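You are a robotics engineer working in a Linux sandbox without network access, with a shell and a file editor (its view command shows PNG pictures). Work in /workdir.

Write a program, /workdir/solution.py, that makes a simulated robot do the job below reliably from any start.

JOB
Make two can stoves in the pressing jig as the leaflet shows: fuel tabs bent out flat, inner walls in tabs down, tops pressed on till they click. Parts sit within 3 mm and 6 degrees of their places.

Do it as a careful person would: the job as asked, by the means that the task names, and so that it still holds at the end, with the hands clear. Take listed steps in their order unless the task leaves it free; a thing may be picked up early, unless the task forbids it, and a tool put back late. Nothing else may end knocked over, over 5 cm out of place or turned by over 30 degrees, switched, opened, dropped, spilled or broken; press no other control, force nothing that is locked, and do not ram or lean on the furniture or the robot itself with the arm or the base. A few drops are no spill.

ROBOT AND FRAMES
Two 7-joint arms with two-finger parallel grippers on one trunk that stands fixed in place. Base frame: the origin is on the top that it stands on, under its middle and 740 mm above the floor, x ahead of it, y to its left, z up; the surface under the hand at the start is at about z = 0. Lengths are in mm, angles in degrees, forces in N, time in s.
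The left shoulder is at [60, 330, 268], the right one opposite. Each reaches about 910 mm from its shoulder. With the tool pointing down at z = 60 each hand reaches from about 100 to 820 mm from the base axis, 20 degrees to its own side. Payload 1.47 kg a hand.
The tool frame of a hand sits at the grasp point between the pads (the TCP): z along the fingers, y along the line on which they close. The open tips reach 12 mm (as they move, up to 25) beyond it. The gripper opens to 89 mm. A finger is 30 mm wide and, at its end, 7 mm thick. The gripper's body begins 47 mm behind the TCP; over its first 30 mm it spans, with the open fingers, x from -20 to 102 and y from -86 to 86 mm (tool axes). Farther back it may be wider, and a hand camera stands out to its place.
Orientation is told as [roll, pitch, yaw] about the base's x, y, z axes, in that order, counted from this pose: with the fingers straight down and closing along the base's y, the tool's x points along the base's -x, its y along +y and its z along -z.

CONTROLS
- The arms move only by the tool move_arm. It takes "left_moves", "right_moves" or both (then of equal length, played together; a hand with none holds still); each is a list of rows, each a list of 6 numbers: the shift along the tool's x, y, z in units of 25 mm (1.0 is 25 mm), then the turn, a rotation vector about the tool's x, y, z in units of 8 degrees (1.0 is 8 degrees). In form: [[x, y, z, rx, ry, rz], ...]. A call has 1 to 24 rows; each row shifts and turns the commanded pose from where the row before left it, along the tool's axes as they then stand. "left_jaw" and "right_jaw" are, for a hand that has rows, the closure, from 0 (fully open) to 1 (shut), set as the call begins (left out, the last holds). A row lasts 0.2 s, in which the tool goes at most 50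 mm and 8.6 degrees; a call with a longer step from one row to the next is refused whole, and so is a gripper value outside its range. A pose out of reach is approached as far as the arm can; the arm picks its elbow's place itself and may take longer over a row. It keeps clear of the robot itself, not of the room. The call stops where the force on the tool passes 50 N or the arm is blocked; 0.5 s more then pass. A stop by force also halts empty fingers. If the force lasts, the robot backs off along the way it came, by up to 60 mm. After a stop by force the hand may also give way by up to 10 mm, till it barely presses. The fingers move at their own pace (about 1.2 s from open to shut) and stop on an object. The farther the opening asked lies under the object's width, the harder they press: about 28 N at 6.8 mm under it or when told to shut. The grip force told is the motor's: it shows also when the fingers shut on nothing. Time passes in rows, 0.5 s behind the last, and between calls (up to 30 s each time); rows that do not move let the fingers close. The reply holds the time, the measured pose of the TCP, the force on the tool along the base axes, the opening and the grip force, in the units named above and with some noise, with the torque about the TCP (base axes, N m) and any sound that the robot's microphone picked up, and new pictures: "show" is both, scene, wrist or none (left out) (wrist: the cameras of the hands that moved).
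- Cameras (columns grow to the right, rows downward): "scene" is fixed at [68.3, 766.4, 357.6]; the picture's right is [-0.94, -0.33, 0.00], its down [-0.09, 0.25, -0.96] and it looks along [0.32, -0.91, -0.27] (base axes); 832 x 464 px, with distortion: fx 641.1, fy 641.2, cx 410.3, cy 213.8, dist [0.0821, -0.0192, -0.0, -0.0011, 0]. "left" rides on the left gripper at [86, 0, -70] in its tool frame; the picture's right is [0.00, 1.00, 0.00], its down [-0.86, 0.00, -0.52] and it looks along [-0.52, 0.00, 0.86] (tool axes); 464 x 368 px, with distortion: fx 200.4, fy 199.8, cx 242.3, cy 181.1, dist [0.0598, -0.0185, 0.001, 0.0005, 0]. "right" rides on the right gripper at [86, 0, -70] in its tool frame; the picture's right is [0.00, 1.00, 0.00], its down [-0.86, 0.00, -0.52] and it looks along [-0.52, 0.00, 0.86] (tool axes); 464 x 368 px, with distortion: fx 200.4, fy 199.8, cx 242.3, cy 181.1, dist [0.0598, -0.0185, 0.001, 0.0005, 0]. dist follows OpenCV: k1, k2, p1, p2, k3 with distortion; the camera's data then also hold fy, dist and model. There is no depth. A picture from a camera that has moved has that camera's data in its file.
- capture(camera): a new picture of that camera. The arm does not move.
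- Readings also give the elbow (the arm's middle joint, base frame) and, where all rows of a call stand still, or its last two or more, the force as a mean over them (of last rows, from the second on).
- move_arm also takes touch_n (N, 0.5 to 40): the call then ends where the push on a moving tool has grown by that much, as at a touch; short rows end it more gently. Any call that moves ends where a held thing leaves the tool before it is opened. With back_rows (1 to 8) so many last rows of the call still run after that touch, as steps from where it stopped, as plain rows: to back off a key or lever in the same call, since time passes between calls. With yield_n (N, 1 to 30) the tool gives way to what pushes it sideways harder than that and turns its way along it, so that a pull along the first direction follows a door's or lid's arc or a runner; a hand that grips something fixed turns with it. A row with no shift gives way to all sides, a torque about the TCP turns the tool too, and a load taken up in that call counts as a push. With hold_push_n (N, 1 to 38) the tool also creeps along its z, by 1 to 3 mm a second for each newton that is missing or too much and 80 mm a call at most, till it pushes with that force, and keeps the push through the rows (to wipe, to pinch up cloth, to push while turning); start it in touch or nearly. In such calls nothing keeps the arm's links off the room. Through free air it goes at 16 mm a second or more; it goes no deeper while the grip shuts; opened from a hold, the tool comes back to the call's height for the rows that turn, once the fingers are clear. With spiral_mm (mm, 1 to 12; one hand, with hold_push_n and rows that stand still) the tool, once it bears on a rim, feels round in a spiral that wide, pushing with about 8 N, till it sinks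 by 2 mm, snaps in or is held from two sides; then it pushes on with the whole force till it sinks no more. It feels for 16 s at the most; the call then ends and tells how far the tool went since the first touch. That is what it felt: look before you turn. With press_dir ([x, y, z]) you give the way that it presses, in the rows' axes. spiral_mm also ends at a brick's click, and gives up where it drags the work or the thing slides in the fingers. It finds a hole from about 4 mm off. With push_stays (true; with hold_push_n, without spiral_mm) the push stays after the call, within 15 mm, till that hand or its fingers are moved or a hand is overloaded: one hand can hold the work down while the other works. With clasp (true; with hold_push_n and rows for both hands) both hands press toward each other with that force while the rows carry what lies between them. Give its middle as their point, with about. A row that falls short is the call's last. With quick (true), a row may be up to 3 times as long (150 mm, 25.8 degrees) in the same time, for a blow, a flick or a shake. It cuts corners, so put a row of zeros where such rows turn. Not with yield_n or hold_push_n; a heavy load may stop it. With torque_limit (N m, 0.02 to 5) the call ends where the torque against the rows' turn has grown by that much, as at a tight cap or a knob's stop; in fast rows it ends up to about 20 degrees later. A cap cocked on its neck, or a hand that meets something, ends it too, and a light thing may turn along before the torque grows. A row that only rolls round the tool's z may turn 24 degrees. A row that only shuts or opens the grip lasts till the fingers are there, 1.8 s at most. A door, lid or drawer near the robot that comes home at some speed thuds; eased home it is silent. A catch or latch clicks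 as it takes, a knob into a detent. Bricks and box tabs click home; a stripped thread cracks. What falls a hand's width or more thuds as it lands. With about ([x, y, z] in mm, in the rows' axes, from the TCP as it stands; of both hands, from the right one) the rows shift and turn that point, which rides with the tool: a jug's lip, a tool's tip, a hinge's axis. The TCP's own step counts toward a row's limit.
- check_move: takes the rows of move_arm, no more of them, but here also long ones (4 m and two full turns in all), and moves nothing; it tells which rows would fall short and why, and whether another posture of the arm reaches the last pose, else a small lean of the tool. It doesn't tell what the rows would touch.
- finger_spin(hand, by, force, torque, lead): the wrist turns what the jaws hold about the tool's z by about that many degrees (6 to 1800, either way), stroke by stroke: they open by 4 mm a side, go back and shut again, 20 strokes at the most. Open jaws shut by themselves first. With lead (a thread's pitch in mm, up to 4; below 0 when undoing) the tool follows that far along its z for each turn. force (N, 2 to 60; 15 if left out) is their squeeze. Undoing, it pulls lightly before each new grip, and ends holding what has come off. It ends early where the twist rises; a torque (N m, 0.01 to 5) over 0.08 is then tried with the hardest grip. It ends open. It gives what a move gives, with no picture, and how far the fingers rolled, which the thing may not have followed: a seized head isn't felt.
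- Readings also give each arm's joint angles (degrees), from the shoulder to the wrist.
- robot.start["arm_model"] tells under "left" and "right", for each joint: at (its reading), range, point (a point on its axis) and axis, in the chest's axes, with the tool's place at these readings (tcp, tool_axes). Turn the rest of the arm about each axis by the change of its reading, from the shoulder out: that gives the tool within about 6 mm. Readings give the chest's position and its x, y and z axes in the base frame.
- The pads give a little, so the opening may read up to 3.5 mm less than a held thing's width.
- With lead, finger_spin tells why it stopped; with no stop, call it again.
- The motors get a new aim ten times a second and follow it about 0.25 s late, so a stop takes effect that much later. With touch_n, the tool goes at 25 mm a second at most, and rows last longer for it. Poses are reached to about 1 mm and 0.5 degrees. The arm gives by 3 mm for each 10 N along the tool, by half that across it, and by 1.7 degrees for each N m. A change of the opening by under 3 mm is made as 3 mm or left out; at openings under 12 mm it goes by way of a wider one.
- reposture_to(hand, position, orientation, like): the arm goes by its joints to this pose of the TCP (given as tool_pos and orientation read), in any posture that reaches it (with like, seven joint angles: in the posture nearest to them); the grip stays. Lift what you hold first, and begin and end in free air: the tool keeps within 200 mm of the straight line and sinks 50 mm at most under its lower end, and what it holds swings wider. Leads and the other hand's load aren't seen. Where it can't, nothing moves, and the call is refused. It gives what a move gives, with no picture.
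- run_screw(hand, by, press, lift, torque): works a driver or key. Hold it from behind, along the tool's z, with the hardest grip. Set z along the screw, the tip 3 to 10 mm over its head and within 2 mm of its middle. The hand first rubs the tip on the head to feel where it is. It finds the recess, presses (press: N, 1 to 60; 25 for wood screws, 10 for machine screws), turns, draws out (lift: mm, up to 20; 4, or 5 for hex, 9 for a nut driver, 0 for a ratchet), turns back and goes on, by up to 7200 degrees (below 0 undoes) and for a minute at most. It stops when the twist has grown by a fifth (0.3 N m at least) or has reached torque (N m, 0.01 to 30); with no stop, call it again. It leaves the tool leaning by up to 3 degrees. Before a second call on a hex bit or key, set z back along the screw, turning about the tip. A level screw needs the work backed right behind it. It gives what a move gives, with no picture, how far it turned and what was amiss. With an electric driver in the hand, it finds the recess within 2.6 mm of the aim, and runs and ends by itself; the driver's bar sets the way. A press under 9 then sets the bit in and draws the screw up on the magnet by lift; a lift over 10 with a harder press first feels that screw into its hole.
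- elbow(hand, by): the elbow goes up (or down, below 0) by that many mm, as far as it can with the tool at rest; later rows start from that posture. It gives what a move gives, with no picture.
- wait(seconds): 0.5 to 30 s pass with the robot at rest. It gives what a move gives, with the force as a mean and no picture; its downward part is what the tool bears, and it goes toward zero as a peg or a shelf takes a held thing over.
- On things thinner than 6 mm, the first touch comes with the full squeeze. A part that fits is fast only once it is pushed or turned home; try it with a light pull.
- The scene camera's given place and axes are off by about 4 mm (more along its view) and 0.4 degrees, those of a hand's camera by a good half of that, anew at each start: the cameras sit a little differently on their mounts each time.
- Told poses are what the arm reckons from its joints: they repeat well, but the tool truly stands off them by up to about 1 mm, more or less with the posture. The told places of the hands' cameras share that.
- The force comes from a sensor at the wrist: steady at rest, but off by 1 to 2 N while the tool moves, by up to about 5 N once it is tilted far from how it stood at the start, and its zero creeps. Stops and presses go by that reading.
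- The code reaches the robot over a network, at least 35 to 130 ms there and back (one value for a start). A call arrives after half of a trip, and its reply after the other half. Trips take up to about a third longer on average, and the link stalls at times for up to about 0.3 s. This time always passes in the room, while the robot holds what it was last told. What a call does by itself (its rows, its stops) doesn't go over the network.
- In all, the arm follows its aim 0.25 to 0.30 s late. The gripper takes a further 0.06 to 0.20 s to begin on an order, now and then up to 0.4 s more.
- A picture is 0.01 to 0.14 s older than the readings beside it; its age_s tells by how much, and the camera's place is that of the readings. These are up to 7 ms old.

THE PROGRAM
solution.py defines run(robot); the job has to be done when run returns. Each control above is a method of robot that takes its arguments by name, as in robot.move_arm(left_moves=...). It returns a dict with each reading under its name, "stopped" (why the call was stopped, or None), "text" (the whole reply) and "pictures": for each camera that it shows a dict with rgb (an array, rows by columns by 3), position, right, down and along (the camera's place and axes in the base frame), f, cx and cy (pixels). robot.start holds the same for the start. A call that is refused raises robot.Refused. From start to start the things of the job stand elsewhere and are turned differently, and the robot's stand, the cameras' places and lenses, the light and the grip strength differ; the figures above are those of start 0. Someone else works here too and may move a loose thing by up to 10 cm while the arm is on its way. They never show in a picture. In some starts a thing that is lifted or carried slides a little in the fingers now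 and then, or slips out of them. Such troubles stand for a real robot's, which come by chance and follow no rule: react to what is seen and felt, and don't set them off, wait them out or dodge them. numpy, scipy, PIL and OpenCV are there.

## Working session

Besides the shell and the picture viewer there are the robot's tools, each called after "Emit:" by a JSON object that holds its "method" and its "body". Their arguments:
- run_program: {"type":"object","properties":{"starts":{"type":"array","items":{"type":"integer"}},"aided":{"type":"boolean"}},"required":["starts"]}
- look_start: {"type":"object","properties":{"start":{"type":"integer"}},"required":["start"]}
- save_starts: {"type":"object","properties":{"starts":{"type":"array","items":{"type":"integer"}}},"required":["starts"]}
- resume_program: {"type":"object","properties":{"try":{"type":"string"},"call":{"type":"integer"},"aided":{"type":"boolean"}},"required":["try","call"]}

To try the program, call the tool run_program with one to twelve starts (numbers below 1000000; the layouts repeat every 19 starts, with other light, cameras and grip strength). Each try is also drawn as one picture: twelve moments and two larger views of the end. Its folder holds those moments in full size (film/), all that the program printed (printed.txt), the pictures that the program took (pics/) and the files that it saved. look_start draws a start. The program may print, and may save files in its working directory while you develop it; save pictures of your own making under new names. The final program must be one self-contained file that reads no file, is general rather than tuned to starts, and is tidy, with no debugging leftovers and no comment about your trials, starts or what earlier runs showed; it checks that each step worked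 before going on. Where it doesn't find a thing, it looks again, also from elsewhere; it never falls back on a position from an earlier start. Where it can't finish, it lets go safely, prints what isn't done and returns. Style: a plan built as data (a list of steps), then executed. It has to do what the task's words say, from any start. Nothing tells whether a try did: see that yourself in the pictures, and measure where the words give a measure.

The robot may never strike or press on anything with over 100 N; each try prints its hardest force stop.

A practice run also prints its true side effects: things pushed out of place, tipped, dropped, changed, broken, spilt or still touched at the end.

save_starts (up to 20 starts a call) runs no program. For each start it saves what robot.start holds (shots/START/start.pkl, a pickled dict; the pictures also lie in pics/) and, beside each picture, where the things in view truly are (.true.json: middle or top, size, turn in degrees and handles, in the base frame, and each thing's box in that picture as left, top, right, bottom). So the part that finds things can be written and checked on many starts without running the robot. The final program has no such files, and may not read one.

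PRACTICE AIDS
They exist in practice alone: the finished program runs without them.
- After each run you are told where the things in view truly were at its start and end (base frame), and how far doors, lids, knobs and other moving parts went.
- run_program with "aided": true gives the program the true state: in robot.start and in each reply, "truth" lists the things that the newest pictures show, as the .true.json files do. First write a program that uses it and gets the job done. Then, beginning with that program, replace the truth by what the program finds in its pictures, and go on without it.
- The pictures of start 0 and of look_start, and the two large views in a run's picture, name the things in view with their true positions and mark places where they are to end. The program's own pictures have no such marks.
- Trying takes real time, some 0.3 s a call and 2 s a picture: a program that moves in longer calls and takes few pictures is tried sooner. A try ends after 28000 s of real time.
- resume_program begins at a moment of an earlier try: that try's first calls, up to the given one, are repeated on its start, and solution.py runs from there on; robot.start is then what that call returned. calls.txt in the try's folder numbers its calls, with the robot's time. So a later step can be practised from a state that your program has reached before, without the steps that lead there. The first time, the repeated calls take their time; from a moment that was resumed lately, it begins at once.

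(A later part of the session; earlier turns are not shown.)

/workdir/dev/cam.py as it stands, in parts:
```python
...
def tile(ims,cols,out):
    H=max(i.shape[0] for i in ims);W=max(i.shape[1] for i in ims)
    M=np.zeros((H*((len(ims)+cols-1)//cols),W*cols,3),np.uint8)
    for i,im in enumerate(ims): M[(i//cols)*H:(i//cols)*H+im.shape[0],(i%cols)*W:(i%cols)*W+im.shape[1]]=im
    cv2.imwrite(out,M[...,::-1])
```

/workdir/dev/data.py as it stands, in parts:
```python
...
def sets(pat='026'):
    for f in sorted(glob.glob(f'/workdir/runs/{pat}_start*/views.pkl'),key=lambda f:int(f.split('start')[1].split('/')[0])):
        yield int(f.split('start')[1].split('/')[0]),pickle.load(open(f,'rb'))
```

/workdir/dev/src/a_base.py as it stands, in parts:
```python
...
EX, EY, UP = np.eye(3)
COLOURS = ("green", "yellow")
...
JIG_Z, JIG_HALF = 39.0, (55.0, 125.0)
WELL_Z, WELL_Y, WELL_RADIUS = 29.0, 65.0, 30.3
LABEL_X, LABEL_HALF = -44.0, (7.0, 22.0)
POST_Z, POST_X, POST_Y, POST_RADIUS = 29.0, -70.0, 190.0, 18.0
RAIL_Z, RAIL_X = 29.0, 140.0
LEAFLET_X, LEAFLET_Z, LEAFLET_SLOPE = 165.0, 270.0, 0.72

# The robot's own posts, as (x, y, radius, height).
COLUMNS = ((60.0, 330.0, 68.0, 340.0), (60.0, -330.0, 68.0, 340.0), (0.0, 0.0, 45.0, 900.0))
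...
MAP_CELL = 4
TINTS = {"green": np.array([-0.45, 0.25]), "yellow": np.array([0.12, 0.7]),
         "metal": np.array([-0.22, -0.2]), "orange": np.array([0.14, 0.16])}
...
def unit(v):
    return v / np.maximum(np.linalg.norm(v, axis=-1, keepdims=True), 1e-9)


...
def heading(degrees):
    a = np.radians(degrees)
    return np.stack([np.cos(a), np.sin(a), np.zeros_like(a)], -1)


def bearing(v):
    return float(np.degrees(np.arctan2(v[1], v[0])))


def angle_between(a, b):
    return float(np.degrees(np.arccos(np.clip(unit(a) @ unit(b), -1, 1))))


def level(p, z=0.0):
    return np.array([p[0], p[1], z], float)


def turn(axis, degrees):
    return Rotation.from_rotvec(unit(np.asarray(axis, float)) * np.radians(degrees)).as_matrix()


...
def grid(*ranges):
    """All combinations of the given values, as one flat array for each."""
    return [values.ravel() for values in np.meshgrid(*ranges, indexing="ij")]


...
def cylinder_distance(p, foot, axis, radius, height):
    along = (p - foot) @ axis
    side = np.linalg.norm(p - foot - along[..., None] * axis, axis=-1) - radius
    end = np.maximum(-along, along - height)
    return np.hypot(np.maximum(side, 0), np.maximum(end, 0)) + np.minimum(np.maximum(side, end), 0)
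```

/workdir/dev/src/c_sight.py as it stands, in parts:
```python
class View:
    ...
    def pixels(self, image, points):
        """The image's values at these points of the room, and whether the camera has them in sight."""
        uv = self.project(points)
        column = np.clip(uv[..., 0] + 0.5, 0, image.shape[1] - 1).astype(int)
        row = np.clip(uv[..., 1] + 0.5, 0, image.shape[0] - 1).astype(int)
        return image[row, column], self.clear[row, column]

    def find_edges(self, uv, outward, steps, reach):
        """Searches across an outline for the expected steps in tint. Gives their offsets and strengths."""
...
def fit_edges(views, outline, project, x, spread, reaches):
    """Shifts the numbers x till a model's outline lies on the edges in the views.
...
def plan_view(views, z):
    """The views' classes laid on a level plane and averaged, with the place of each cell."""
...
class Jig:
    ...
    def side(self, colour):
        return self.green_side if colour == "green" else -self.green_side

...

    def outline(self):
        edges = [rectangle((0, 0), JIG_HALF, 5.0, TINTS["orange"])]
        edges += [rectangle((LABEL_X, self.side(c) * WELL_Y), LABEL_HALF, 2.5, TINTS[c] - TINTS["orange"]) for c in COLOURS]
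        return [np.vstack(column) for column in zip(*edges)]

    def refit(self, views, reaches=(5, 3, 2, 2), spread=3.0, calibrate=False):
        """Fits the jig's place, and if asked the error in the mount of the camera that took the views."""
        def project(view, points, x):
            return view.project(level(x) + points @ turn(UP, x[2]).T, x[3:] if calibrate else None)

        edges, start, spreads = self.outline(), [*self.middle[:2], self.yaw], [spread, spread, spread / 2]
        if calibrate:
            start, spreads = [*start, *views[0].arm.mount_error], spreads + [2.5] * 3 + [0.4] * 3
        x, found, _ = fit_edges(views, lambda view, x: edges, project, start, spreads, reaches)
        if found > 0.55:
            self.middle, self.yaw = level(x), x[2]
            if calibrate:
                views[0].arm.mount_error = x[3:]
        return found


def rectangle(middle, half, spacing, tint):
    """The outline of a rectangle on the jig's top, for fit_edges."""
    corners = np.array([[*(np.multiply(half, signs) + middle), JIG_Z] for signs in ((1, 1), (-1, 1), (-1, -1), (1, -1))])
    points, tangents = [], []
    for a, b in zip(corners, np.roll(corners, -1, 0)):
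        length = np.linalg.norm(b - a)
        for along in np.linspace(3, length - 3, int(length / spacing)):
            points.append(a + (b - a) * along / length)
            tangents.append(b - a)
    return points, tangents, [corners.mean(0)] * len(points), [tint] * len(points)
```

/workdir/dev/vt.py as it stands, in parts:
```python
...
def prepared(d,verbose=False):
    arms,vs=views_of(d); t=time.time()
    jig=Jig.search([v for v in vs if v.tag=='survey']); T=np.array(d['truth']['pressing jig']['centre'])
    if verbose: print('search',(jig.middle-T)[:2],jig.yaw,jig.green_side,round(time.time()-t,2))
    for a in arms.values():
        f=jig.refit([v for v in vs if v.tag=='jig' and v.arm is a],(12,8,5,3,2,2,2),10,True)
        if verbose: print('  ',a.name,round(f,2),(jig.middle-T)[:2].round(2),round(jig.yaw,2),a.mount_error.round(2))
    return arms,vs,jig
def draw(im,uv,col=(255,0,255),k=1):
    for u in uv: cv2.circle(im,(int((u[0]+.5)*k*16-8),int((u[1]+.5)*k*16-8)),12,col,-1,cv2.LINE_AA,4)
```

```bash
cd /workdir/dev && python3 - <<'E'
s=open('src/c_sight.py').read()
s=s.replace('''        edges, start, spreads = self.outline(), [*self.middle[:2], self.yaw], [spread, spread, spread / 2]
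''','''        start, spreads = [*self.middle[:2], self.yaw], [spread, spread, spread / 2]
''')
s=s.replace("fit_edges(views, lambda view, x: edges, project,","fit_edges(views, lambda view, x: self.outline(view), project,")
s=s.replace('''    def outline(self):
        edges = [rectangle((0, 0), JIG_HALF, 5.0, TINTS["orange"])]
        edges += [rectangle((LABEL_X, self.side(c) * WELL_Y), LABEL_HALF, 2.5, TINTS[c] - TINTS["orange"]) for c in COLOURS]
        return [np.vstack(column) for column in zip(*edges)]
''','''    def outline(self, view):
        """The edges of the top and the labels. Where a side face shows, only the light changes."""
        points, tangents, inner, steps = rectangle((0, 0), JIG_HALF, 5.0, TINTS["orange"])
        outward = np.cross(tangents, UP)
        steps[np.sum(((view.place - self.middle) @ self.axes - points) * outward, 1) > 0] = 0
        labels = [rectangle((LABEL_X, self.side(c) * WELL_Y), LABEL_HALF, 2.5, TINTS[c] - TINTS["orange"]) for c in COLOURS]
        return [np.vstack(column) for column in zip((points, tangents, inner, steps), *labels)]
''')
s=s.replace("    return points, tangents, [corners.mean(0)] * len(points), [tint] * len(points)","    return np.array(points), np.array(tangents), np.tile(corners.mean(0), (len(points), 1)), np.tile(tint, (len(points), 1))")
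open('src/c_sight.py','w').write(s)
E
cat > src/d_parts.py <<'E'
@dataclass
class Shape:
    """A can part as a body of revolution: (radius, height) from its foot up, painted between two heights."""
    profile: tuple
    painted: tuple
    width: float
    tube: bool = False

    @property
    def height(self):
        return self.profile[-1][1]

    def rings(self, count):
        round_about = heading(np.arange(count) * 360 / count)
        return np.array([radius * round_about + (height - self.height / 2) * UP for radius, height in self.profile])

    @cached_property
    def patches(self):
        """Patches of the surface: places, normals times areas, and what each colour class is worth there."""
        paint, metal, hollow = (1, 1, -0.3, 0, -0.35), (-0.3, -0.3, 1, 0, -0.35), (-0.6, -0.6, 0.3, 0, 0)
        corners = np.array([(0, 0), *self.profile, (0, self.height)], float)
        places, normals, worths = [], [], []
        for a, b in zip(corners, corners[1:]):
            count = int(np.ceil(np.linalg.norm(b - a) / 5.5))
            for i in range(count):
                radius, height = a + (b - a) * (i + 0.5) / count
                n = int(np.ceil(radius * 0.75)) + 1
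                round_about = heading((np.arange(n) + i / 2) * 360 / n)
                places.append(radius * round_about + (height - self.height / 2) * UP)
                normals.append(((b - a)[1] * round_about - (b - a)[0] * UP) * 2 * np.pi * radius / n / count)
                worths += [paint if self.painted[0] < height < self.painted[1] else hollow if self.tube else metal] * n
        return np.vstack(places), np.vstack(normals), np.array(worths, float)


SHAPES = {"bottom": Shape(((23.0, 0), (28.5, 7), (28.5, 27)), (7, 27), 59.6),
          "top": Shape(((28.5, 0), (28.5, 19), (23.0, 31), (23.5, 35)), (0, 31), 56.9),
          "wall": Shape(((20.5, 0), (20.5, 36)), (0, 36), 42.8, tube=True)}
TAB_HINGE, TAB_START = 30.0, 25.0


@dataclass(eq=False)
class Part:
    """A part's middle and axes. z runs from its foot to its rim; a wall's x points at its first tab."""
    kind: str
    colour: str
    middle: np.ndarray
    axes: np.ndarray
    in_tool: tuple = None
    flat_tabs: int = 0

    @property
    def shape(self):
        return SHAPES[self.kind]

    @property
    def axis(self):
        return self.axes[:, 2]

    def __str__(self):
        return f"{self.colour} {self.kind}"

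    def distance(self, points):
        radius = self.shape.width / 2 + (5 if self.shape.tube else 0)
        return cylinder_distance(points, self.middle - self.axis * self.shape.height / 2, self.axis, radius, self.shape.height)

    def match(self, views, middles, axes):
        """For each pose, the area in the views that speaks for it, and by how much green leads over yellow."""
        places, normals, worths = self.shape.patches
        places, normals = middles[:, None] + places @ np.swapaxes(axes, 1, 2), normals @ np.swapaxes(axes, 1, 2)
        score = greenness = 0
        for view in views:
            classes, seen = view.pixels(view.classes, places)
            area = seen * np.maximum(np.sum(normals * unit(view.place - places), -1), 0)
            score += np.sum(area * (np.sum(classes * worths[:, :4], -1) + worths[:, 4]), 1)
            greenness += np.sum(area * (classes[..., 0] - classes[..., 1]) * (worths[:, 0] > 0), 1)
        return score / len(views), greenness

    def search(self, views, shift=10.0, tilt=12.0):
        """Moves the pose to where the colours in the views match best. Gives the match and the colour."""
        random = np.random.default_rng(0)
        mean, spread = np.zeros(5), np.array([shift, shift, shift / 2.5, tilt, tilt])
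        for count in (240, 120, 80, 60, 60, 60, 40):
            tries = mean + spread * random.standard_normal((count, 5))
            score, _ = self.match(views, *self.moved(tries))
            best = tries[np.argsort(-score)[:count // 8]]
            mean, spread = best.mean(0), 0.65 * best.std(0) + 0.35 * spread
        self.middle, self.axes = self.moved(mean)
        score, greenness = self.match(views, self.middle[None], self.axes[None])
        return score[0], COLOURS[int(greenness[0] < 0)]

    def moved(self, x):
        return self.middle + x[..., :3], Rotation.from_rotvec(np.radians(x[..., 3:]) @ self.axes.T[:2]).as_matrix() @ self.axes

    def outline(self, view, x):
        """The silhouette, and the near side of the end that faces the camera, for fit_edges."""
        middle, axes = self.moved(x)
        eye, rings = (view.place - middle) @ axes, self.shape.rings(48)
        hull = rings.reshape(-1, 3)[cv2.convexHull(view.project(middle + rings.reshape(-1, 3) @ axes.T).astype(np.float32),
                                                   returnPoints=False)[:, 0]]
        sides = np.roll(hull, -1, 0) - hull
        pieces = np.maximum(np.linalg.norm(sides, axis=1) // 3, 1).astype(int)
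        points = np.vstack([a + side * (np.arange(n)[:, None] + 0.5) / n for a, side, n in zip(hull, sides, pieces)])
        tangents = np.repeat(sides, pieces, 0)
        low, high = np.array(self.shape.painted) - self.shape.height / 2
        end = rings[-1] if eye[2] > 0 else rings[0]
        painted = (points[:, 2] > low - 0.1) & (points[:, 2] < high + 0.1) & (points[:, 2] != end[0, 2])
        steps = np.where(painted[:, None], TINTS[self.colour], TINTS["metal"])
        near = end[np.sum(end[:, :2] * (eye - end)[:, :2], 1) > 0.2 * np.linalg.norm(end[0, :2]) * np.linalg.norm(eye)]
        inner = np.vstack([np.zeros_like(points), near * UP])
        steps = np.vstack([steps, np.tile(TINTS["metal"] - TINTS[self.colour], (len(near), 1))])
        return np.vstack([points, near]), np.vstack([tangents, np.cross(UP, near)]), inner, steps

    def refit(self, views, reaches=(5, 4, 3, 2, 2), spread=(5, 5, 5, 8, 8)):
        """Fits the pose to the edges in the views. Gives the share of the outline that was found."""
        def project(view, points, x):
            middle, axes = self.moved(x)
            return view.project(middle + points @ axes.T)

        x, found, _ = fit_edges(views, self.outline, project, np.zeros(5), spread, reaches)
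        self.middle, self.axes = self.moved(x)
        return found

    def tab_signs(self, views, angle):
        """Every 3 degrees round a wall, how much the views show a tab there that is bent out by this angle."""
        radius, half = self.shape.profile[0][0], self.shape.height / 2
        outward = heading(np.arange(0, 360, 3))[:, None]
        across, along = (values[:, None] for values in grid((-4.0, -1.5, 1.5, 4.0), (1.5, 3.2, 5.0)))
        sin, cos = np.sin(np.radians(angle)), np.cos(np.radians(angle))
        points = outward * (radius + along * sin) + np.cross(UP, outward) * across + UP * (TAB_HINGE - half + along * cos)
        signs = 0
        for view in views:
            ray = unit((view.place - self.middle) @ self.axes - points)
            facing = np.sum(ray * (UP * sin - outward * cos), -1)
            a, b = np.sum(ray[..., :2] ** 2, -1) + 1e-9, np.sum((ray * points)[..., :2], -1)
            gap = b * b - a * (np.sum(points[..., :2] ** 2, -1) - (radius + 0.6) ** 2)
            crossings = (np.array([-1, 1])[:, None, None] * np.sqrt(np.abs(gap)) - b) / a
            height = points[..., 2] + crossings * ray[..., 2]
            on_wall = (gap > 0) & (height > -half) & (height < np.where(np.abs(crossings) < 8, TAB_HINGE - half, half + 0.6))
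            hidden, backed = np.any(on_wall & (crossings > 0), 0), np.any(on_wall & (crossings < 0), 0)
            places = self.middle + points @ self.axes.T
            tint, seen = view.pixels(view.tint, places)
            blue = np.clip(np.sum(view.arm.wood_tint - tint, -1) / 0.3, 0, 2)
            paint = view.pixels(view.classes, places)[0][..., :2].sum(-1)
            for shows, usable in ((blue, facing > 0), (paint, (facing < 0) & ~backed)):
                weight = np.abs(facing) * usable * seen * ~hidden
                beside = [(np.roll(shows, i, 0), np.roll(weight, i, 0) + 1e-3) for i in (-11, 11)]
                ground = sum(v * w for v, w in beside) / sum(w for _, w in beside)
                signs += np.mean(weight * (shows - ground), 1)
        return signs
E
cat >> vt.py <<'E'
def crop_overlay(v,part,k=2,size=150):
    c=v.project(part.middle); c=np.round(c); im=cv2.getRectSubPix(v.raw,(size+1,size+1),tuple(map(float,c))); im=cv2.resize(im,None,fx=k,fy=k,interpolation=cv2.INTER_CUBIC)
    P=part.outline(v,np.zeros(5))[0]; draw(im,v.project(part.middle+P@part.axes.T)-c+size/2,k=k)
    if part.kind=='wall': draw(im,v.project(part.middle+(heading(np.arange(3)*120.)*22+15*UP)@part.axes.T)-c+size/2,(0,255,255),k=k)
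    return im
def groups(vs):
    g={}
    for v in vs:
        if v.tag not in('survey','jig'): g.setdefault(v.tag,[]).append(v)
    return {n:l[-3:] for n,l in g.items()}
E
cat > /tmp/t2.py <<'E'
import sys; sys.path.insert(0,'/workdir/dev')
from vt import *
ims=[]
rng=np.random.default_rng(1)
for n,d in data.sets():
    arms,vs,jig=prepared(d,True)
    for name,l in groups(vs).items():
        t=l[-1].truth[name]; T=np.array(t['centre']); t0=time.time()
        start=level(T+rng.normal(0,6,3),26); res=[]
        for k in SHAPES:
            p=Part(k,None,start,np.eye(3)); s,p.colour=p.search(l); res.append((s,p))
        s,p=max(res,key=lambda r:r[0]); e0=p.middle-T; f=p.refit(l); extra=''
        if p.kind=='wall':
            sg=p.tab_signs(l,25).reshape(3,40).sum(0); az=sg.argmax()*3; p.axes=p.axes@turn(UP,az)
            extra=f'tab err {(bearing(p.axes[:,0])-(t["yaw"]-98.6)+60)%120-60:.1f} {sg.max():.2f} {np.roll(sg,-sg.argmax())[8:33].max():.2f}'
            if n in(0,10,13): ims+=[crop_overlay(v,p) for v in l]
        elif n==0: ims+=[crop_overlay(v,p) for v in l]
        print(f'{name:18s}',str(p),[round(r[0]) for r in res],e0.round(1),(p.middle-T).round(1),'tilt',round(angle_between(p.axis,UP),1),t['tilt'],'found',round(f,2),extra,round(time.time()-t0,2))
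cam.tile(ims,6,'/workdir/pics/t.png')
E
python3 /tmp/t2.py
```

```text
search [ 1. -1.] 0.0 1 0.32
   left 0.93 [0.13 0.09] 0.22 [ 1.42 -1.02 -1.95 -0.32 -0.1  -0.37]
   right 0.92 [ 0.76 -0.19] 0.22 [ 0.31  0.51 -2.16 -0.11  0.11 -0.09]
green can bottom   green bottom [1476, 887, 391] [ 3.1 -1.3 -2.7] [ 1.  -0.5 -0.4] tilt 1.5 0 found 0.83  0.26
green inner wall   green wall [-369, -268, 252] [-0.6 -0.   1.5] [-0.5  0.2 -0.1] tilt 0.5 0 found 0.74 tab err 0.6 3.56 -0.06 0.25
yellow can bottom  yellow bottom [1450, 858, 340] [ 1.1  0.3 -2. ] [-0.4  0.4 -0.4] tilt 0.9 0 found 0.72  0.24
yellow inner wall  yellow wall [162, 313, 556] [ 1.3 -0.9 -0.8] [ 1.2 -0.6  0.4] tilt 16.1 17 found 0.73 tab err -0.8 2.77 -0.28 0.26
green can top      green top [767, 1188, 591] [-0.4  0.5  0.6] [-0.8  0.3 -0.5] tilt 0.8 0 found 0.66  0.25
yellow can top     yellow top [569, 983, 548] [ 0.9 -1.3  0.4] [ 0.9 -0.9 -0.3] tilt 2.0 0 found 0.69  0.25
search [ 1. -1.] 0.0 1 0.32
   left 0.92 [1.06 0.87] 0.11 [-0.58 -2.01  3.31 -0.14 -0.01  0.08]
   right 0.95 [-0.15  0.37] -0.06 [-0.36 -0.37  1.18 -0.08  0.19 -0.05]
green can bottom   green bottom [1494, 928, 369] [ 1.8  0.1 -3. ] [ 0.2 -0.3 -0.6] tilt 1.8 0 found 0.77  0.23
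green inner wall   green wall [-337, -267, 279] [ 0.8  0.5 -0. ] [ 0.6  0.3 -0.5] tilt 0.8 0 found 0.68 tab err -0.4 4.33 -0.28 0.24
yellow can bottom  yellow bottom [1463, 897, 344] [ 1.5 -0.1 -2.5] [ 0.4  0.4 -0.4] tilt 1.1 0 found 0.69  0.23
yellow inner wall  yellow wall [-377, -266, 360] [ 0.3 -0.2  0.1] [-0.1  0.2 -0.3] tilt 0.2 0 found 0.78 tab err -0.4 3.12 -0.14 0.24
green can top      green top [617, 1135, 516] [-0.5 -0.1  1.1] [-0.3 -0.1 -0.6] tilt 2.7 0 found 0.62  0.24
yellow can top     yellow top [437, 793, 522] [ 0.4 -0.2  1.1] [ 0.  -0.1  0.1] tilt 2.0 0 found 0.63  0.25
search [-1.  1.] 0.0 1 0.31
   left 0.98 [-0.14 -0.12] 0.09 [-0.05  0.4   1.13 -0.18 -0.08  0.04]
   right 0.98 [0.01 0.63] 0.14 [ 0.38  2.8  -0.19 -0.05  0.04  0.03]
green can bottom   green bottom [1415, 882, 363] [ 0.7  0.6 -1.7] [ 0.2  0.5 -0. ] tilt 1.0 0 found 0.82  0.22
green inner wall   green wall [-256, -181, 284] [-0.2  0.5 -0.5] [-0.   0.  -0.1] tilt 0.5 0 found 0.76 tab err -0.4 2.84 0.22 0.22
yellow can bottom  yellow bottom [1280, 831, 331] [-0.2 -0.2 -2. ] [-0.3 -0.1 -0. ] tilt 1.2 0 found 0.72  0.22
yellow inner wall  yellow wall [64, 203, 522] [ 0.2 -0.3  0.2] [0.4 0.1 0.5] tilt 20.6 21 found 0.68 tab err 4.2 2.21 -0.21 0.23
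green can top      green top [843, 1132, 610] [-0.8  0.2 -0. ] [-0.6  0.  -0.3] tilt 1.5 0 found 0.74  0.22
yellow can top     yellow top [755, 1075, 610] [0.3 0.9 1. ] [ 0.4  0.9 -0.2] tilt 1.4 0 found 0.69  0.23
search [3. 1.] 0.0 1 0.28
   left 0.97 [-0.2  -0.65] -0.08 [ 3.32  0.39 -3.62 -0.23 -0.19  0.06]
   right 0.96 [0.31 0.26] 0.02 [ 0.1   1.17 -6.    0.1  -0.15  0.11]
green can bottom   green bottom [1274, 877, 328] [ 1.6 -0.8 -2.2] [ 0.5  0.2 -0.2] tilt 0.3 0 found 0.82  0.22
green inner wall   green wall [213, 358, 546] [-0.   0.5 -0.8] [-0.1 -0.1  0.7] tilt 20.1 21 found 0.76 tab err -0.9 2.24 0.01 0.23
yellow can bottom  yellow bottom [1352, 882, 362] [ 1.3 -1.1 -2.1] [-0.3 -0.2 -0.1] tilt 0.4 0 found 0.69  0.22
yellow inner wall  yellow wall [-428, -395, 315] [ 0.7 -0.3 -0.3] [ 0.1  0.2 -1. ] tilt 0.3 0 found 0.55 tab err -0.4 2.85 -0.18 0.22
green can top      green top [632, 1080, 611] [-0.   0.3  0.7] [ 0.1 -0.2  0.2] tilt 10.2 11 found 0.73  0.22
yellow can top     yellow top [449, 857, 538] [0.6 0.1 0.3] [ 0.6  0.4 -0.2] tilt 3.2 0 found 0.71  0.23
search [1. 3.] 0.0 1 0.28
   left 0.95 [0.41 1.16] 0.23 [ 0.6  -1.14 -3.53 -0.09 -0.31 -0.04]
   right 0.97 [-0.1   0.29] 0.18 [ 0.28  0.17 -3.83 -0.17  0.22 -0.06]
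green can bottom   green bottom [1279, 898, 379] [ 2.5 -1.3 -3.2] [ 0.2  0.  -0.3] tilt 0.9 0 found 0.83  0.22
green inner wall   green wall [-415, -361, 267] [-1.1  1.2 -0.5] [-0.8  1.3 -0.4] tilt 0.2 0 found 0.63 tab err -0.4 3.65 -0.20 0.23
yellow can bottom  yellow bottom [1366, 883, 318] [-0.6  1.3 -1.3] [-0.9  0.9  0.3] tilt 1.5 0 found 0.66  0.23
yellow inner wall  yellow wall [-439, -329, 296] [ 0.3 -0.  -0. ] [ 0.2 -0.  -0.5] tilt 0.4 0 found 0.73 tab err 1.6 3.03 -0.19 0.23
green can top      green top [570, 987, 602] [-1.3  0.4  0.3] [-1.3  0.1  0.6] tilt 14.5 14 found 0.57  0.23
yellow can top     yellow top [450, 880, 534] [0.5 0.1 0.6] [ 0.2  0.1 -0.2] tilt 1.9 0 found 0.74  0.22
search [ 1. -1.] 0.0 1 0.28
   left 0.97 [ 0.97 -0.52] 0.11 [ 1.51 -0.85  3.65 -0.07 -0.18  0.05]
   right 0.94 [0.56 0.85] 0.02 [ 0.17 -0.41 -0.32 -0.1  -0.11 -0.14]
green can bottom   green bottom [1454, 911, 370] [ 0.  -0.6 -2.6] [-0.1  0.3 -0.6] tilt 0.8 0 found 0.85  0.21
green inner wall   green wall [-233, -103, 342] [ 0.9 -0.8 -0.8] [ 1.5 -0.5 -0.5] tilt 0.5 0 found 0.56 tab err 2.6 3.79 -0.08 0.23
yellow can bottom  yellow bottom [1383, 892, 387] [ 2.7 -1.6 -2.3] [ 1.1 -0.1  0. ] tilt 1.4 0 found 0.72  0.22
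yellow inner wall  yellow wall [-361, -276, 307] [-0.6  0.8 -0.2] [-0.3  0.7 -0.7] tilt 0.7 0 found 0.72 tab err -1.4 3.35 -0.13 0.22
green can top      green top [816, 1183, 606] [ 1.3 -0.1  0.2] [ 1.2  0.3 -0.9] tilt 1.0 0 found 0.75  0.22
yellow can top     yellow top [827, 1145, 560] [ 0.1 -0.   0.6] [-0.1  0.5 -0.2] tilt 1.8 0 found 0.66  0.22
search [5. 1.] 0.0 1 0.28
   left 0.95 [0.42 0.27] 0.04 [ 1.11 -0.8   0.76 -0.11 -0.23 -0.15]
   right 0.99 [1.12 0.31] 0.11 [-2.93  0.14 -0.53 -0.2  -0.08 -0.22]
green can bottom   green bottom [1306, 895, 364] [ 3.2 -0.2 -2.9] [ 1.1 -0.3  0.1] tilt 1.1 0 found 0.8  0.22
green inner wall   green wall [-305, -233, 274] [-1.   0.9  0.2] [-0.2  0.3 -0.1] tilt 0.7 0 found 0.69 tab err -2.4 3.31 -0.09 0.23
yellow can bottom  yellow bottom [1334, 839, 339] [ 0.5  0.7 -2.5] [ 0.1  0.3 -0.2] tilt 1.1 0 found 0.69  0.22
yellow inner wall  yellow wall [-373, -294, 294] [ 1.6 -0.6 -1. ] [ 1.2 -0.2 -0.8] tilt 0.5 0 found 0.65 tab err -0.4 3.37 -0.15 0.22
green can top      green top [628, 1086, 557] [ 0.7  1.1 -0.5] [ 0.   0.4 -0.2] tilt 11.6 12 found 0.68  0.22
yellow can top     yellow top [432, 890, 555] [ 1.2 -1.2  0.3] [ 1.2 -0.3 -0.2] tilt 1.3 0 found 0.7  0.23
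search [1. 3.] 0.0 1 0.28
   left 0.94 [ 0.48 -0.15] -0.02 [-2.31 -1.38 -0.79 -0.17 -0.04 -0.02]
   right 0.99 [-0.12  0.61] 0.06 [ 0.32  0.94 -1.61 -0.03 -0.21  0.25]
green can bottom   green bottom [1351, 920, 386] [ 1.6 -0.5 -2.5] [ 0.   0.5 -0. ] tilt 1.0 0 found 0.79  0.21
green inner wall   green wall [-375, -265, 220] [-0.6  0.2  1.4] [ 0.4 -0.3 -0.1] tilt 0.4 0 found 0.69 tab err -1.4 2.60 0.07 0.21
yellow can bottom  yellow bottom [1432, 839, 355] [ 1.7  1.3 -3. ] [-0.5  0.5 -0.2] tilt 0.8 0 found 0.73  0.21
yellow inner wall  yellow wall [-381, -302, 299] [0.  0.4 0.4] [-0.   0.6  0.2] tilt 0.7 0 found 0.77 tab err -0.4 3.33 -0.08 0.21
green can top      green top [686, 1157, 586] [ 0.4 -0.   1.4] [ 0.5 -0.2 -0.2] tilt 1.1 0 found 0.67  0.22
yellow can top     yellow top [471, 895, 514] [-0.3  0.7  0.6] [-0.1  0.9 -0.1] tilt 2.2 0 found 0.65  0.22
```

View /workdir/pics/t.png

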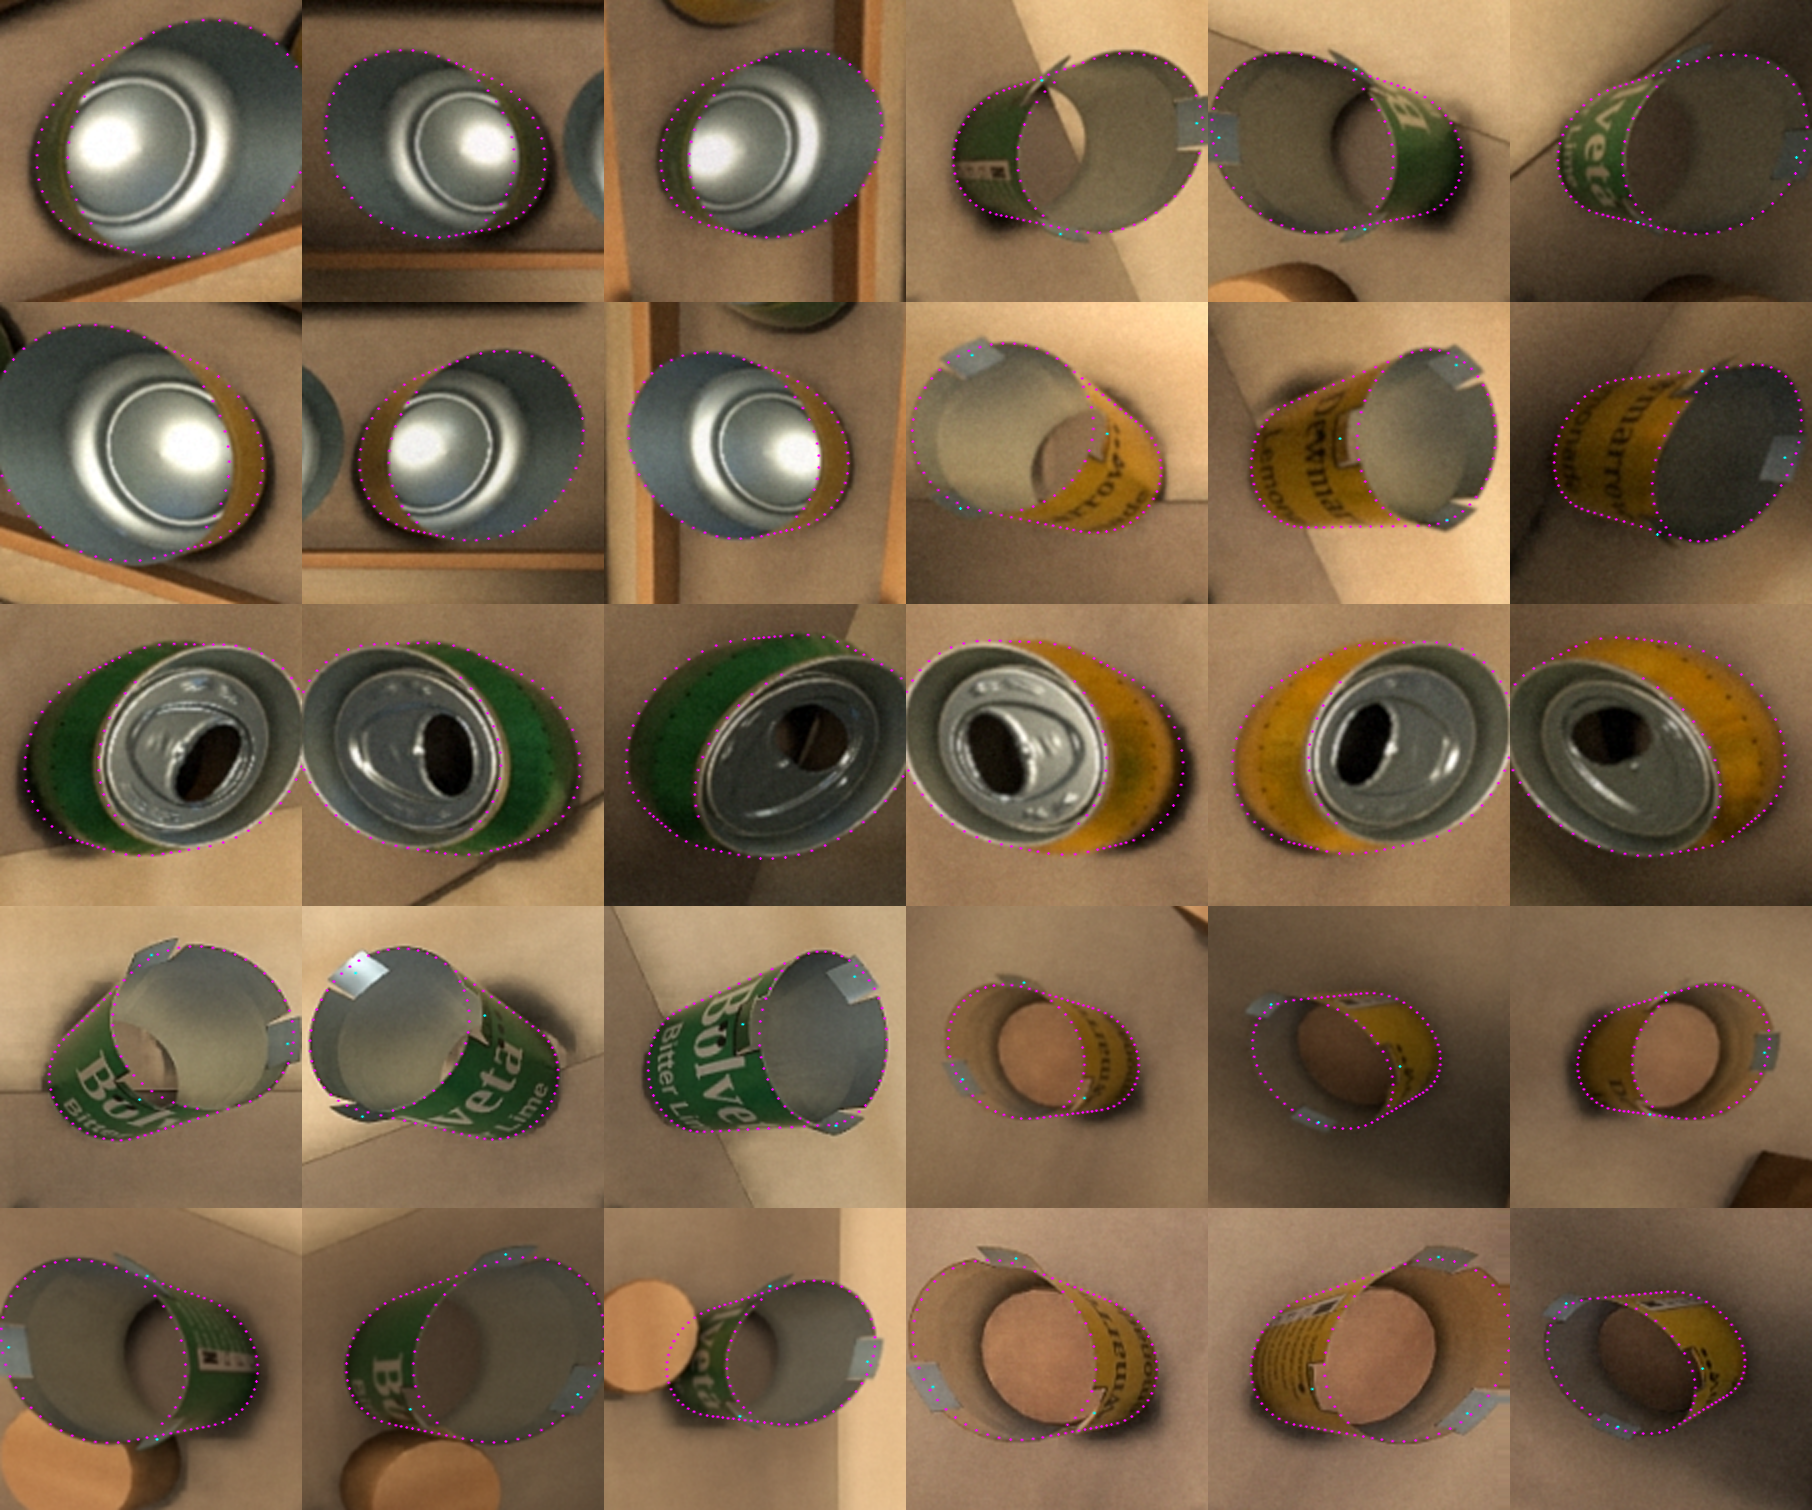

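```bash
cd /workdir/dev && cat > /tmp/t3.py <<'E'
import sys; sys.path.insert(0,'/workdir/dev')
from vt import *
import collections
D=[]
for n,d in data.sets():
    arms,vs,jig=prepared(d)
    for name,l in groups(vs).items():
        t=l[-1].truth[name]
        if t['tilt']<1: D.append((name,t,l))
def ev(kind,prof,painted,verbose=False):
    SHAPES[kind]=Shape(prof,painted,SHAPES[kind].width,SHAPES[kind].tube); res=collections.defaultdict(list); F=[];Z=[];TL=[]
    for name,t,l in D:
        if not name.endswith(kind): continue
        z=t['foot_top_z'][0]+SHAPES[kind].height/2
        p=Part(kind,name.split()[0],level(t['centre'],z),np.eye(3)); F.append(p.refit(l,(3,2,2),(5,5,.4,.1,.1))); Z.append(p.middle[2]-z)
        for v in l:
            P,T,I,S=p.outline(v,np.zeros(5)); W=lambda X:p.middle+X@p.axes.T
            uv=v.project(W(P)); o=unit(v.project(W(P+.3*unit(T)))-uv)[:,::-1]*[1,-1]; o*=np.sign(np.sum(o*(uv-v.project(W(I))),1,keepdims=True))
            off,st,seen=v.find_edges(uv,o,S,4); sc=np.sum((v.project(W(P+unit(P*[1,1,0])))-uv)*o,1)
            for i in np.where((st>.03)&(sc>.5))[0]: res[(round((P[i,2]+p.shape.height/2)/3)*3,bool(I[i,2]!=0))].append(off[i]/sc[i])
        p.refit(l,(3,2,2)); TL.append(angle_between(p.axis,UP))
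    print(kind,prof,'found',np.mean(F).round(3),'z',np.mean(Z).round(2),'tilt',np.mean(TL).round(2))
    if verbose:
        for k in sorted(res): print('  ',k,len(res[k]),np.percentile(res[k],[10,25,50,75,90]).round(2))
if __name__=='__main__':
  for k in SHAPES: ev(k,SHAPES[k].profile,SHAPES[k].painted,True)
  ev('top',((26.8,0),(27.6,9),(28.3,19),(22.5,31),(23.5,35)),(0,31),True)
  ev('top',((26.8,0),(28.3,17),(22.5,31),(23.5,35)),(0,31),True)
  ev('bottom',((22,0),(28.5,8.5),(28.5,27)),(8,27),True)
E
python3 /tmp/t3.py
```

```text
bottom ((23.0, 0), (28.5, 7), (28.5, 27)) found 0.74 z 0.21 tilt 0.95
   (6, False) 901 [-0.58 -0.29  0.02  0.33  0.99]
   (9, False) 96 [-0.1   0.1   0.33  0.67  0.97]
   (12, False) 95 [-0.19  0.24  0.5   0.89  1.17]
   (15, False) 91 [-0.57  0.01  0.55  1.08  1.41]
   (18, False) 75 [-0.67 -0.1   0.15  0.71  1.14]
   (21, False) 65 [-1.55 -0.1   0.1   0.26  0.79]
   (24, False) 62 [-1.91 -0.04  0.25  0.41  0.71]
   (27, False) 1284 [-0.17 -0.    0.18  0.4   0.65]
   (27, True) 604 [-0.03  0.23  0.54  0.78  0.96]
top ((28.5, 0), (28.5, 19), (23.0, 31), (23.5, 35)) found 0.66 z 0.13 tilt 1.51
   (0, False) 718 [-1.78 -1.26 -0.84 -0.53 -0.27]
   (3, False) 78 [-2.01 -1.85 -1.45 -1.01 -0.8 ]
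   (6, False) 78 [-1.62 -1.53 -1.18 -0.89 -0.7 ]
   (9, False) 78 [-1.29 -1.12 -0.88 -0.6  -0.37]
   (12, False) 78 [-1.16 -0.92 -0.49 -0.31 -0.05]
   (15, False) 78 [-0.94 -0.64 -0.37 -0.07  0.07]
   (18, False) 363 [-0.44 -0.2  -0.    0.21  0.39]
   (21, False) 78 [0.03 0.15 0.38 0.55 0.73]
   (24, False) 78 [0.18 0.38 0.51 0.66 0.87]
   (27, False) 78 [-1.85 -0.87  0.39  0.63  0.89]
   (30, False) 76 [-1.78 -1.46 -1.15 -0.37  0.35]
   (33, False) 77 [-0.41 -0.1   0.01  0.09  0.21]
   (36, False) 729 [-0.2  -0.06  0.04  0.14  0.22]
   (36, True) 512 [0.15 0.31 0.51 0.75 0.98]
wall ((20.5, 0), (20.5, 36)) found 0.681 z -0.2 tilt 0.5
   (0, False) 854 [-0.6  -0.14  0.12  0.37  0.61]
   (6, False) 156 [-0.88 -0.34 -0.09  0.15  0.51]
   (12, False) 155 [-1.46 -0.59 -0.13  0.23  0.52]
   (18, False) 156 [-1.57 -0.78 -0.1   0.29  0.82]
   (24, False) 156 [-0.8  -0.31  0.24  0.97  1.93]
   (30, False) 140 [-0.35 -0.18  0.16  0.53  1.5 ]
   (36, False) 928 [-0.24 -0.04  0.16  0.64  1.94]
   (36, True) 504 [-0.01  0.17  0.45  0.74  1.84]
top ((26.8, 0), (27.6, 9), (28.3, 19), (22.5, 31), (23.5, 35)) found 0.699 z -0.01 tilt 1.06
   (0, False) 710 [-1.52  0.06  0.64  1.08  1.34]
   (6, False) 156 [-1.25 -0.97 -0.63 -0.23  0.28]
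   (9, False) 21 [-0.61 -0.47 -0.33 -0.05  0.22]
   (12, False) 78 [-0.69 -0.46 -0.24 -0.01  0.33]
   (15, False) 78 [-0.42 -0.22 -0.06  0.08  0.32]
   (18, False) 414 [-0.24 -0.02  0.16  0.37  0.57]
   (21, False) 78 [0.13 0.3  0.49 0.76 0.89]
   (24, False) 78 [0.35 0.48 0.66 0.89 1.06]
   (27, False) 78 [-1.68  0.03  0.54  0.82  1.04]
   (30, False) 77 [-1.73 -1.38 -1.06 -0.14  0.55]
   (33, False) 78 [-0.35 -0.15  0.01  0.16  0.34]
   (36, False) 740 [-0.18 -0.03  0.1   0.28  0.48]
   (36, True) 511 [0.07 0.27 0.43 0.63 0.89]
top ((26.8, 0), (28.3, 17), (22.5, 31), (23.5, 35)) found 0.66 z 0.01 tilt 1.06
   (0, False) 636 [-1.28  0.28  0.77  1.13  1.37]
   (3, False) 78 [-1.63 -1.43 -0.97 -0.12  0.44]
   (6, False) 78 [-1.24 -1.08 -0.62 -0.23  0.38]
   (9, False) 78 [-0.94 -0.77 -0.49 -0.16  0.07]
   (12, False) 78 [-0.66 -0.5  -0.28 -0.09  0.24]
   (15, False) 78 [-0.56 -0.33 -0.14  0.03  0.25]
   (18, False) 403 [-0.18  0.04  0.41  0.75  0.99]
   (21, False) 78 [0.7  0.81 0.93 1.13 1.28]
   (24, False) 78 [0.63 0.85 1.03 1.24 1.36]
   (27, False) 78 [0.13 0.66 0.92 1.14 1.32]
   (30, False) 78 [-1.68 -1.36 -0.3   0.74  1.15]
   (33, False) 78 [-0.37 -0.19 -0.01  0.15  0.25]
   (36, False) 773 [-0.15 -0.03  0.09  0.27  0.41]
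   (36, True) 512 [0.08 0.28 0.45 0.63 0.88]
bottom ((22, 0), (28.5, 8.5), (28.5, 27)) found 0.723 z 0.13 tilt 0.8
   (9, False) 997 [-0.22  0.02  0.28  0.64  1.05]
   (12, False) 95 [-0.3   0.18  0.55  1.03  1.2 ]
   (15, False) 85 [-0.46 -0.05  0.36  1.05  1.42]
   (18, False) 73 [-0.77 -0.14  0.06  0.78  1.15]
   (21, False) 62 [-1.6  -0.28  0.05  0.26  0.62]
   (24, False) 63 [-1.97 -0.04  0.17  0.41  0.75]
   (27, False) 1286 [-0.13  0.02  0.22  0.45  0.76]
   (27, True) 605 [-0.1   0.17  0.47  0.76  0.97]
```

```bash
cd /workdir/dev && python3 - <<'E'
s=open('src/d_parts.py').read()
s=s.replace("((23.0, 0), (28.5, 7), (28.5, 27)), (7, 27)","((22.0, 0), (28.8, 7.8), (28.8, 27)), (7.8, 27)")
s=s.replace("((28.5, 0), (28.5, 19), (23.0, 31), (23.5, 35))","((27.3, 0), (28.5, 20), (25.5, 27), (22.5, 31), (23.7, 35))")
s+='''

def likely_places(views, jig):
    """Places on the table where the views show paint or bare metal, the likeliest first."""
    classes, places = plan_view(views, 26.0)
    local = (places - jig.middle) @ jig.axes
    can = classes[..., 0] + classes[..., 1] + 0.4 * classes[..., 2]
    can[(local[..., 0] > RAIL_X + 10) | (np.abs(local[..., 1]) > TABLE_HALF)] = 0
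    for side in (-1, 1):
        can[np.max(np.abs(local[..., :2] - (LABEL_X, side * WELL_Y)) - LABEL_HALF, -1) < 10] = 0
    for x, y, radius, _ in COLUMNS:
        can[np.hypot(places[..., 0] - x, places[..., 1] - y) < radius + 12] = 0
    can, found = cv2.GaussianBlur(can, (0, 0), 15 / MAP_CELL), []
    while can.max() > 0.04 and len(found) < 12:
        found.append(places.reshape(-1, 3)[can.argmax()])
        can[np.linalg.norm(places - found[-1], axis=-1) < 42] = 0
    return found
'''
open('src/d_parts.py','w').write(s)
s=open('src/a_base.py').read()
s=s.replace("RAIL_Z, RAIL_X = 29.0, 140.0\n","RAIL_Z, RAIL_X = 29.0, 140.0\nTABLE_HALF = 575.0\n")
open('src/a_base.py','w').write(s)
E
cat > /tmp/t4.py <<'E'
import sys; sys.path.insert(0,'/workdir/dev')
from vt import *
ims=[]
for n,d in data.sets():
    arms,vs,jig=prepared(d); sv=[v for v in vs if v.tag=='survey']
    T={k:np.array(t['centre']) for k,t in sv[-1].truth.items() if('can 'in k or 'wall' in k)}
    cl,pl=plan_view(sv,26.); im=(np.clip(cl[...,:3]@np.array([[0,1,0],[1,1,0],[.3,.3,1]]),0,1)*255).astype(np.uint8); im=cv2.resize(im,None,fx=2,fy=2)
    can=cv2.GaussianBlur(cl[...,0]+cl[...,1]+.4*cl[...,2],(0,0),15/4); o=[]
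    for i,p in enumerate(likely_places(sv,jig)):
        k=min(T,key=lambda k:np.linalg.norm((T[k]-p)[:2])); e=np.linalg.norm((T[k]-p)[:2]); 
        o.append(f"{k[0]+k.split()[-1][0] if e<40 else '--'}:{e:.0f}/{can[int((p[0]-20)/4),int((p[1]+640)/4)]:.2f}"); cv2.circle(im,(int((p[1]+640)/2),int((p[0]-20)/2)),18,(255,0,0)); cv2.putText(im,str(i),(int((p[1]+640)/2)+18,int((p[0]-20)/2)),0,.4,(255,255,255))
    print(n,*o); ims.append(im)
cam.tile(ims,2,'/workdir/pics/t.png')
E
python3 /tmp/t4.py
```

```text
0 gt:9/0.48 yw:15/0.46 yt:11/0.43 yb:1/0.36 gb:7/0.34 --:334/0.28 --:309/0.23 gt:34/0.18 yt:33/0.16 --:372/0.15 gb:38/0.15 --:40/0.14
2 yt:15/0.52 gt:18/0.46 yb:8/0.37 gb:4/0.37 gt:26/0.25 yw:13/0.21 yt:28/0.18 yb:35/0.15 yt:35/0.14 gt:37/0.13 gb:39/0.13 gt:39/0.11
5 yw:11/0.59 gt:10/0.47 yt:13/0.42 gb:2/0.36 yb:1/0.36 gw:15/0.24 gt:33/0.17 yt:31/0.17 gt:39/0.14 yw:32/0.10 --:40/0.10 yt:37/0.09
10 gw:11/0.54 gt:15/0.53 yt:13/0.50 gb:5/0.38 yb:1/0.37 yw:14/0.18 gt:28/0.17 yt:33/0.16 yt:31/0.14 gt:40/0.13 gt:38/0.12 gb:38/0.12
11 gt:13/0.57 yt:14/0.45 gb:10/0.40 yb:1/0.37 yw:18/0.22 gt:30/0.20 yt:30/0.18 gb:33/0.17 gt:36/0.15 gw:15/0.14 --:42/0.12 --:40/0.12
12 gt:13/0.50 yt:8/0.41 gb:3/0.37 yb:2/0.35 gt:30/0.22 gw:17/0.19 yt:35/0.15 gt:38/0.15 --:40/0.12 yw:19/0.11 yt:40/0.10 --:41/0.10
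13 gt:14/0.54 yt:13/0.52 gb:2/0.37 yb:2/0.35 gt:29/0.20 yw:15/0.18 yt:31/0.18 yt:35/0.14 gt:39/0.13 gt:38/0.12 --:42/0.10 --:43/0.09
16 yt:15/0.52 gt:10/0.44 gb:8/0.38 yb:1/0.35 yw:15/0.21 yt:28/0.18 gt:33/0.17 yt:35/0.14 gb:35/0.14 gt:38/0.12 --:41/0.11 gb:40/0.13
```

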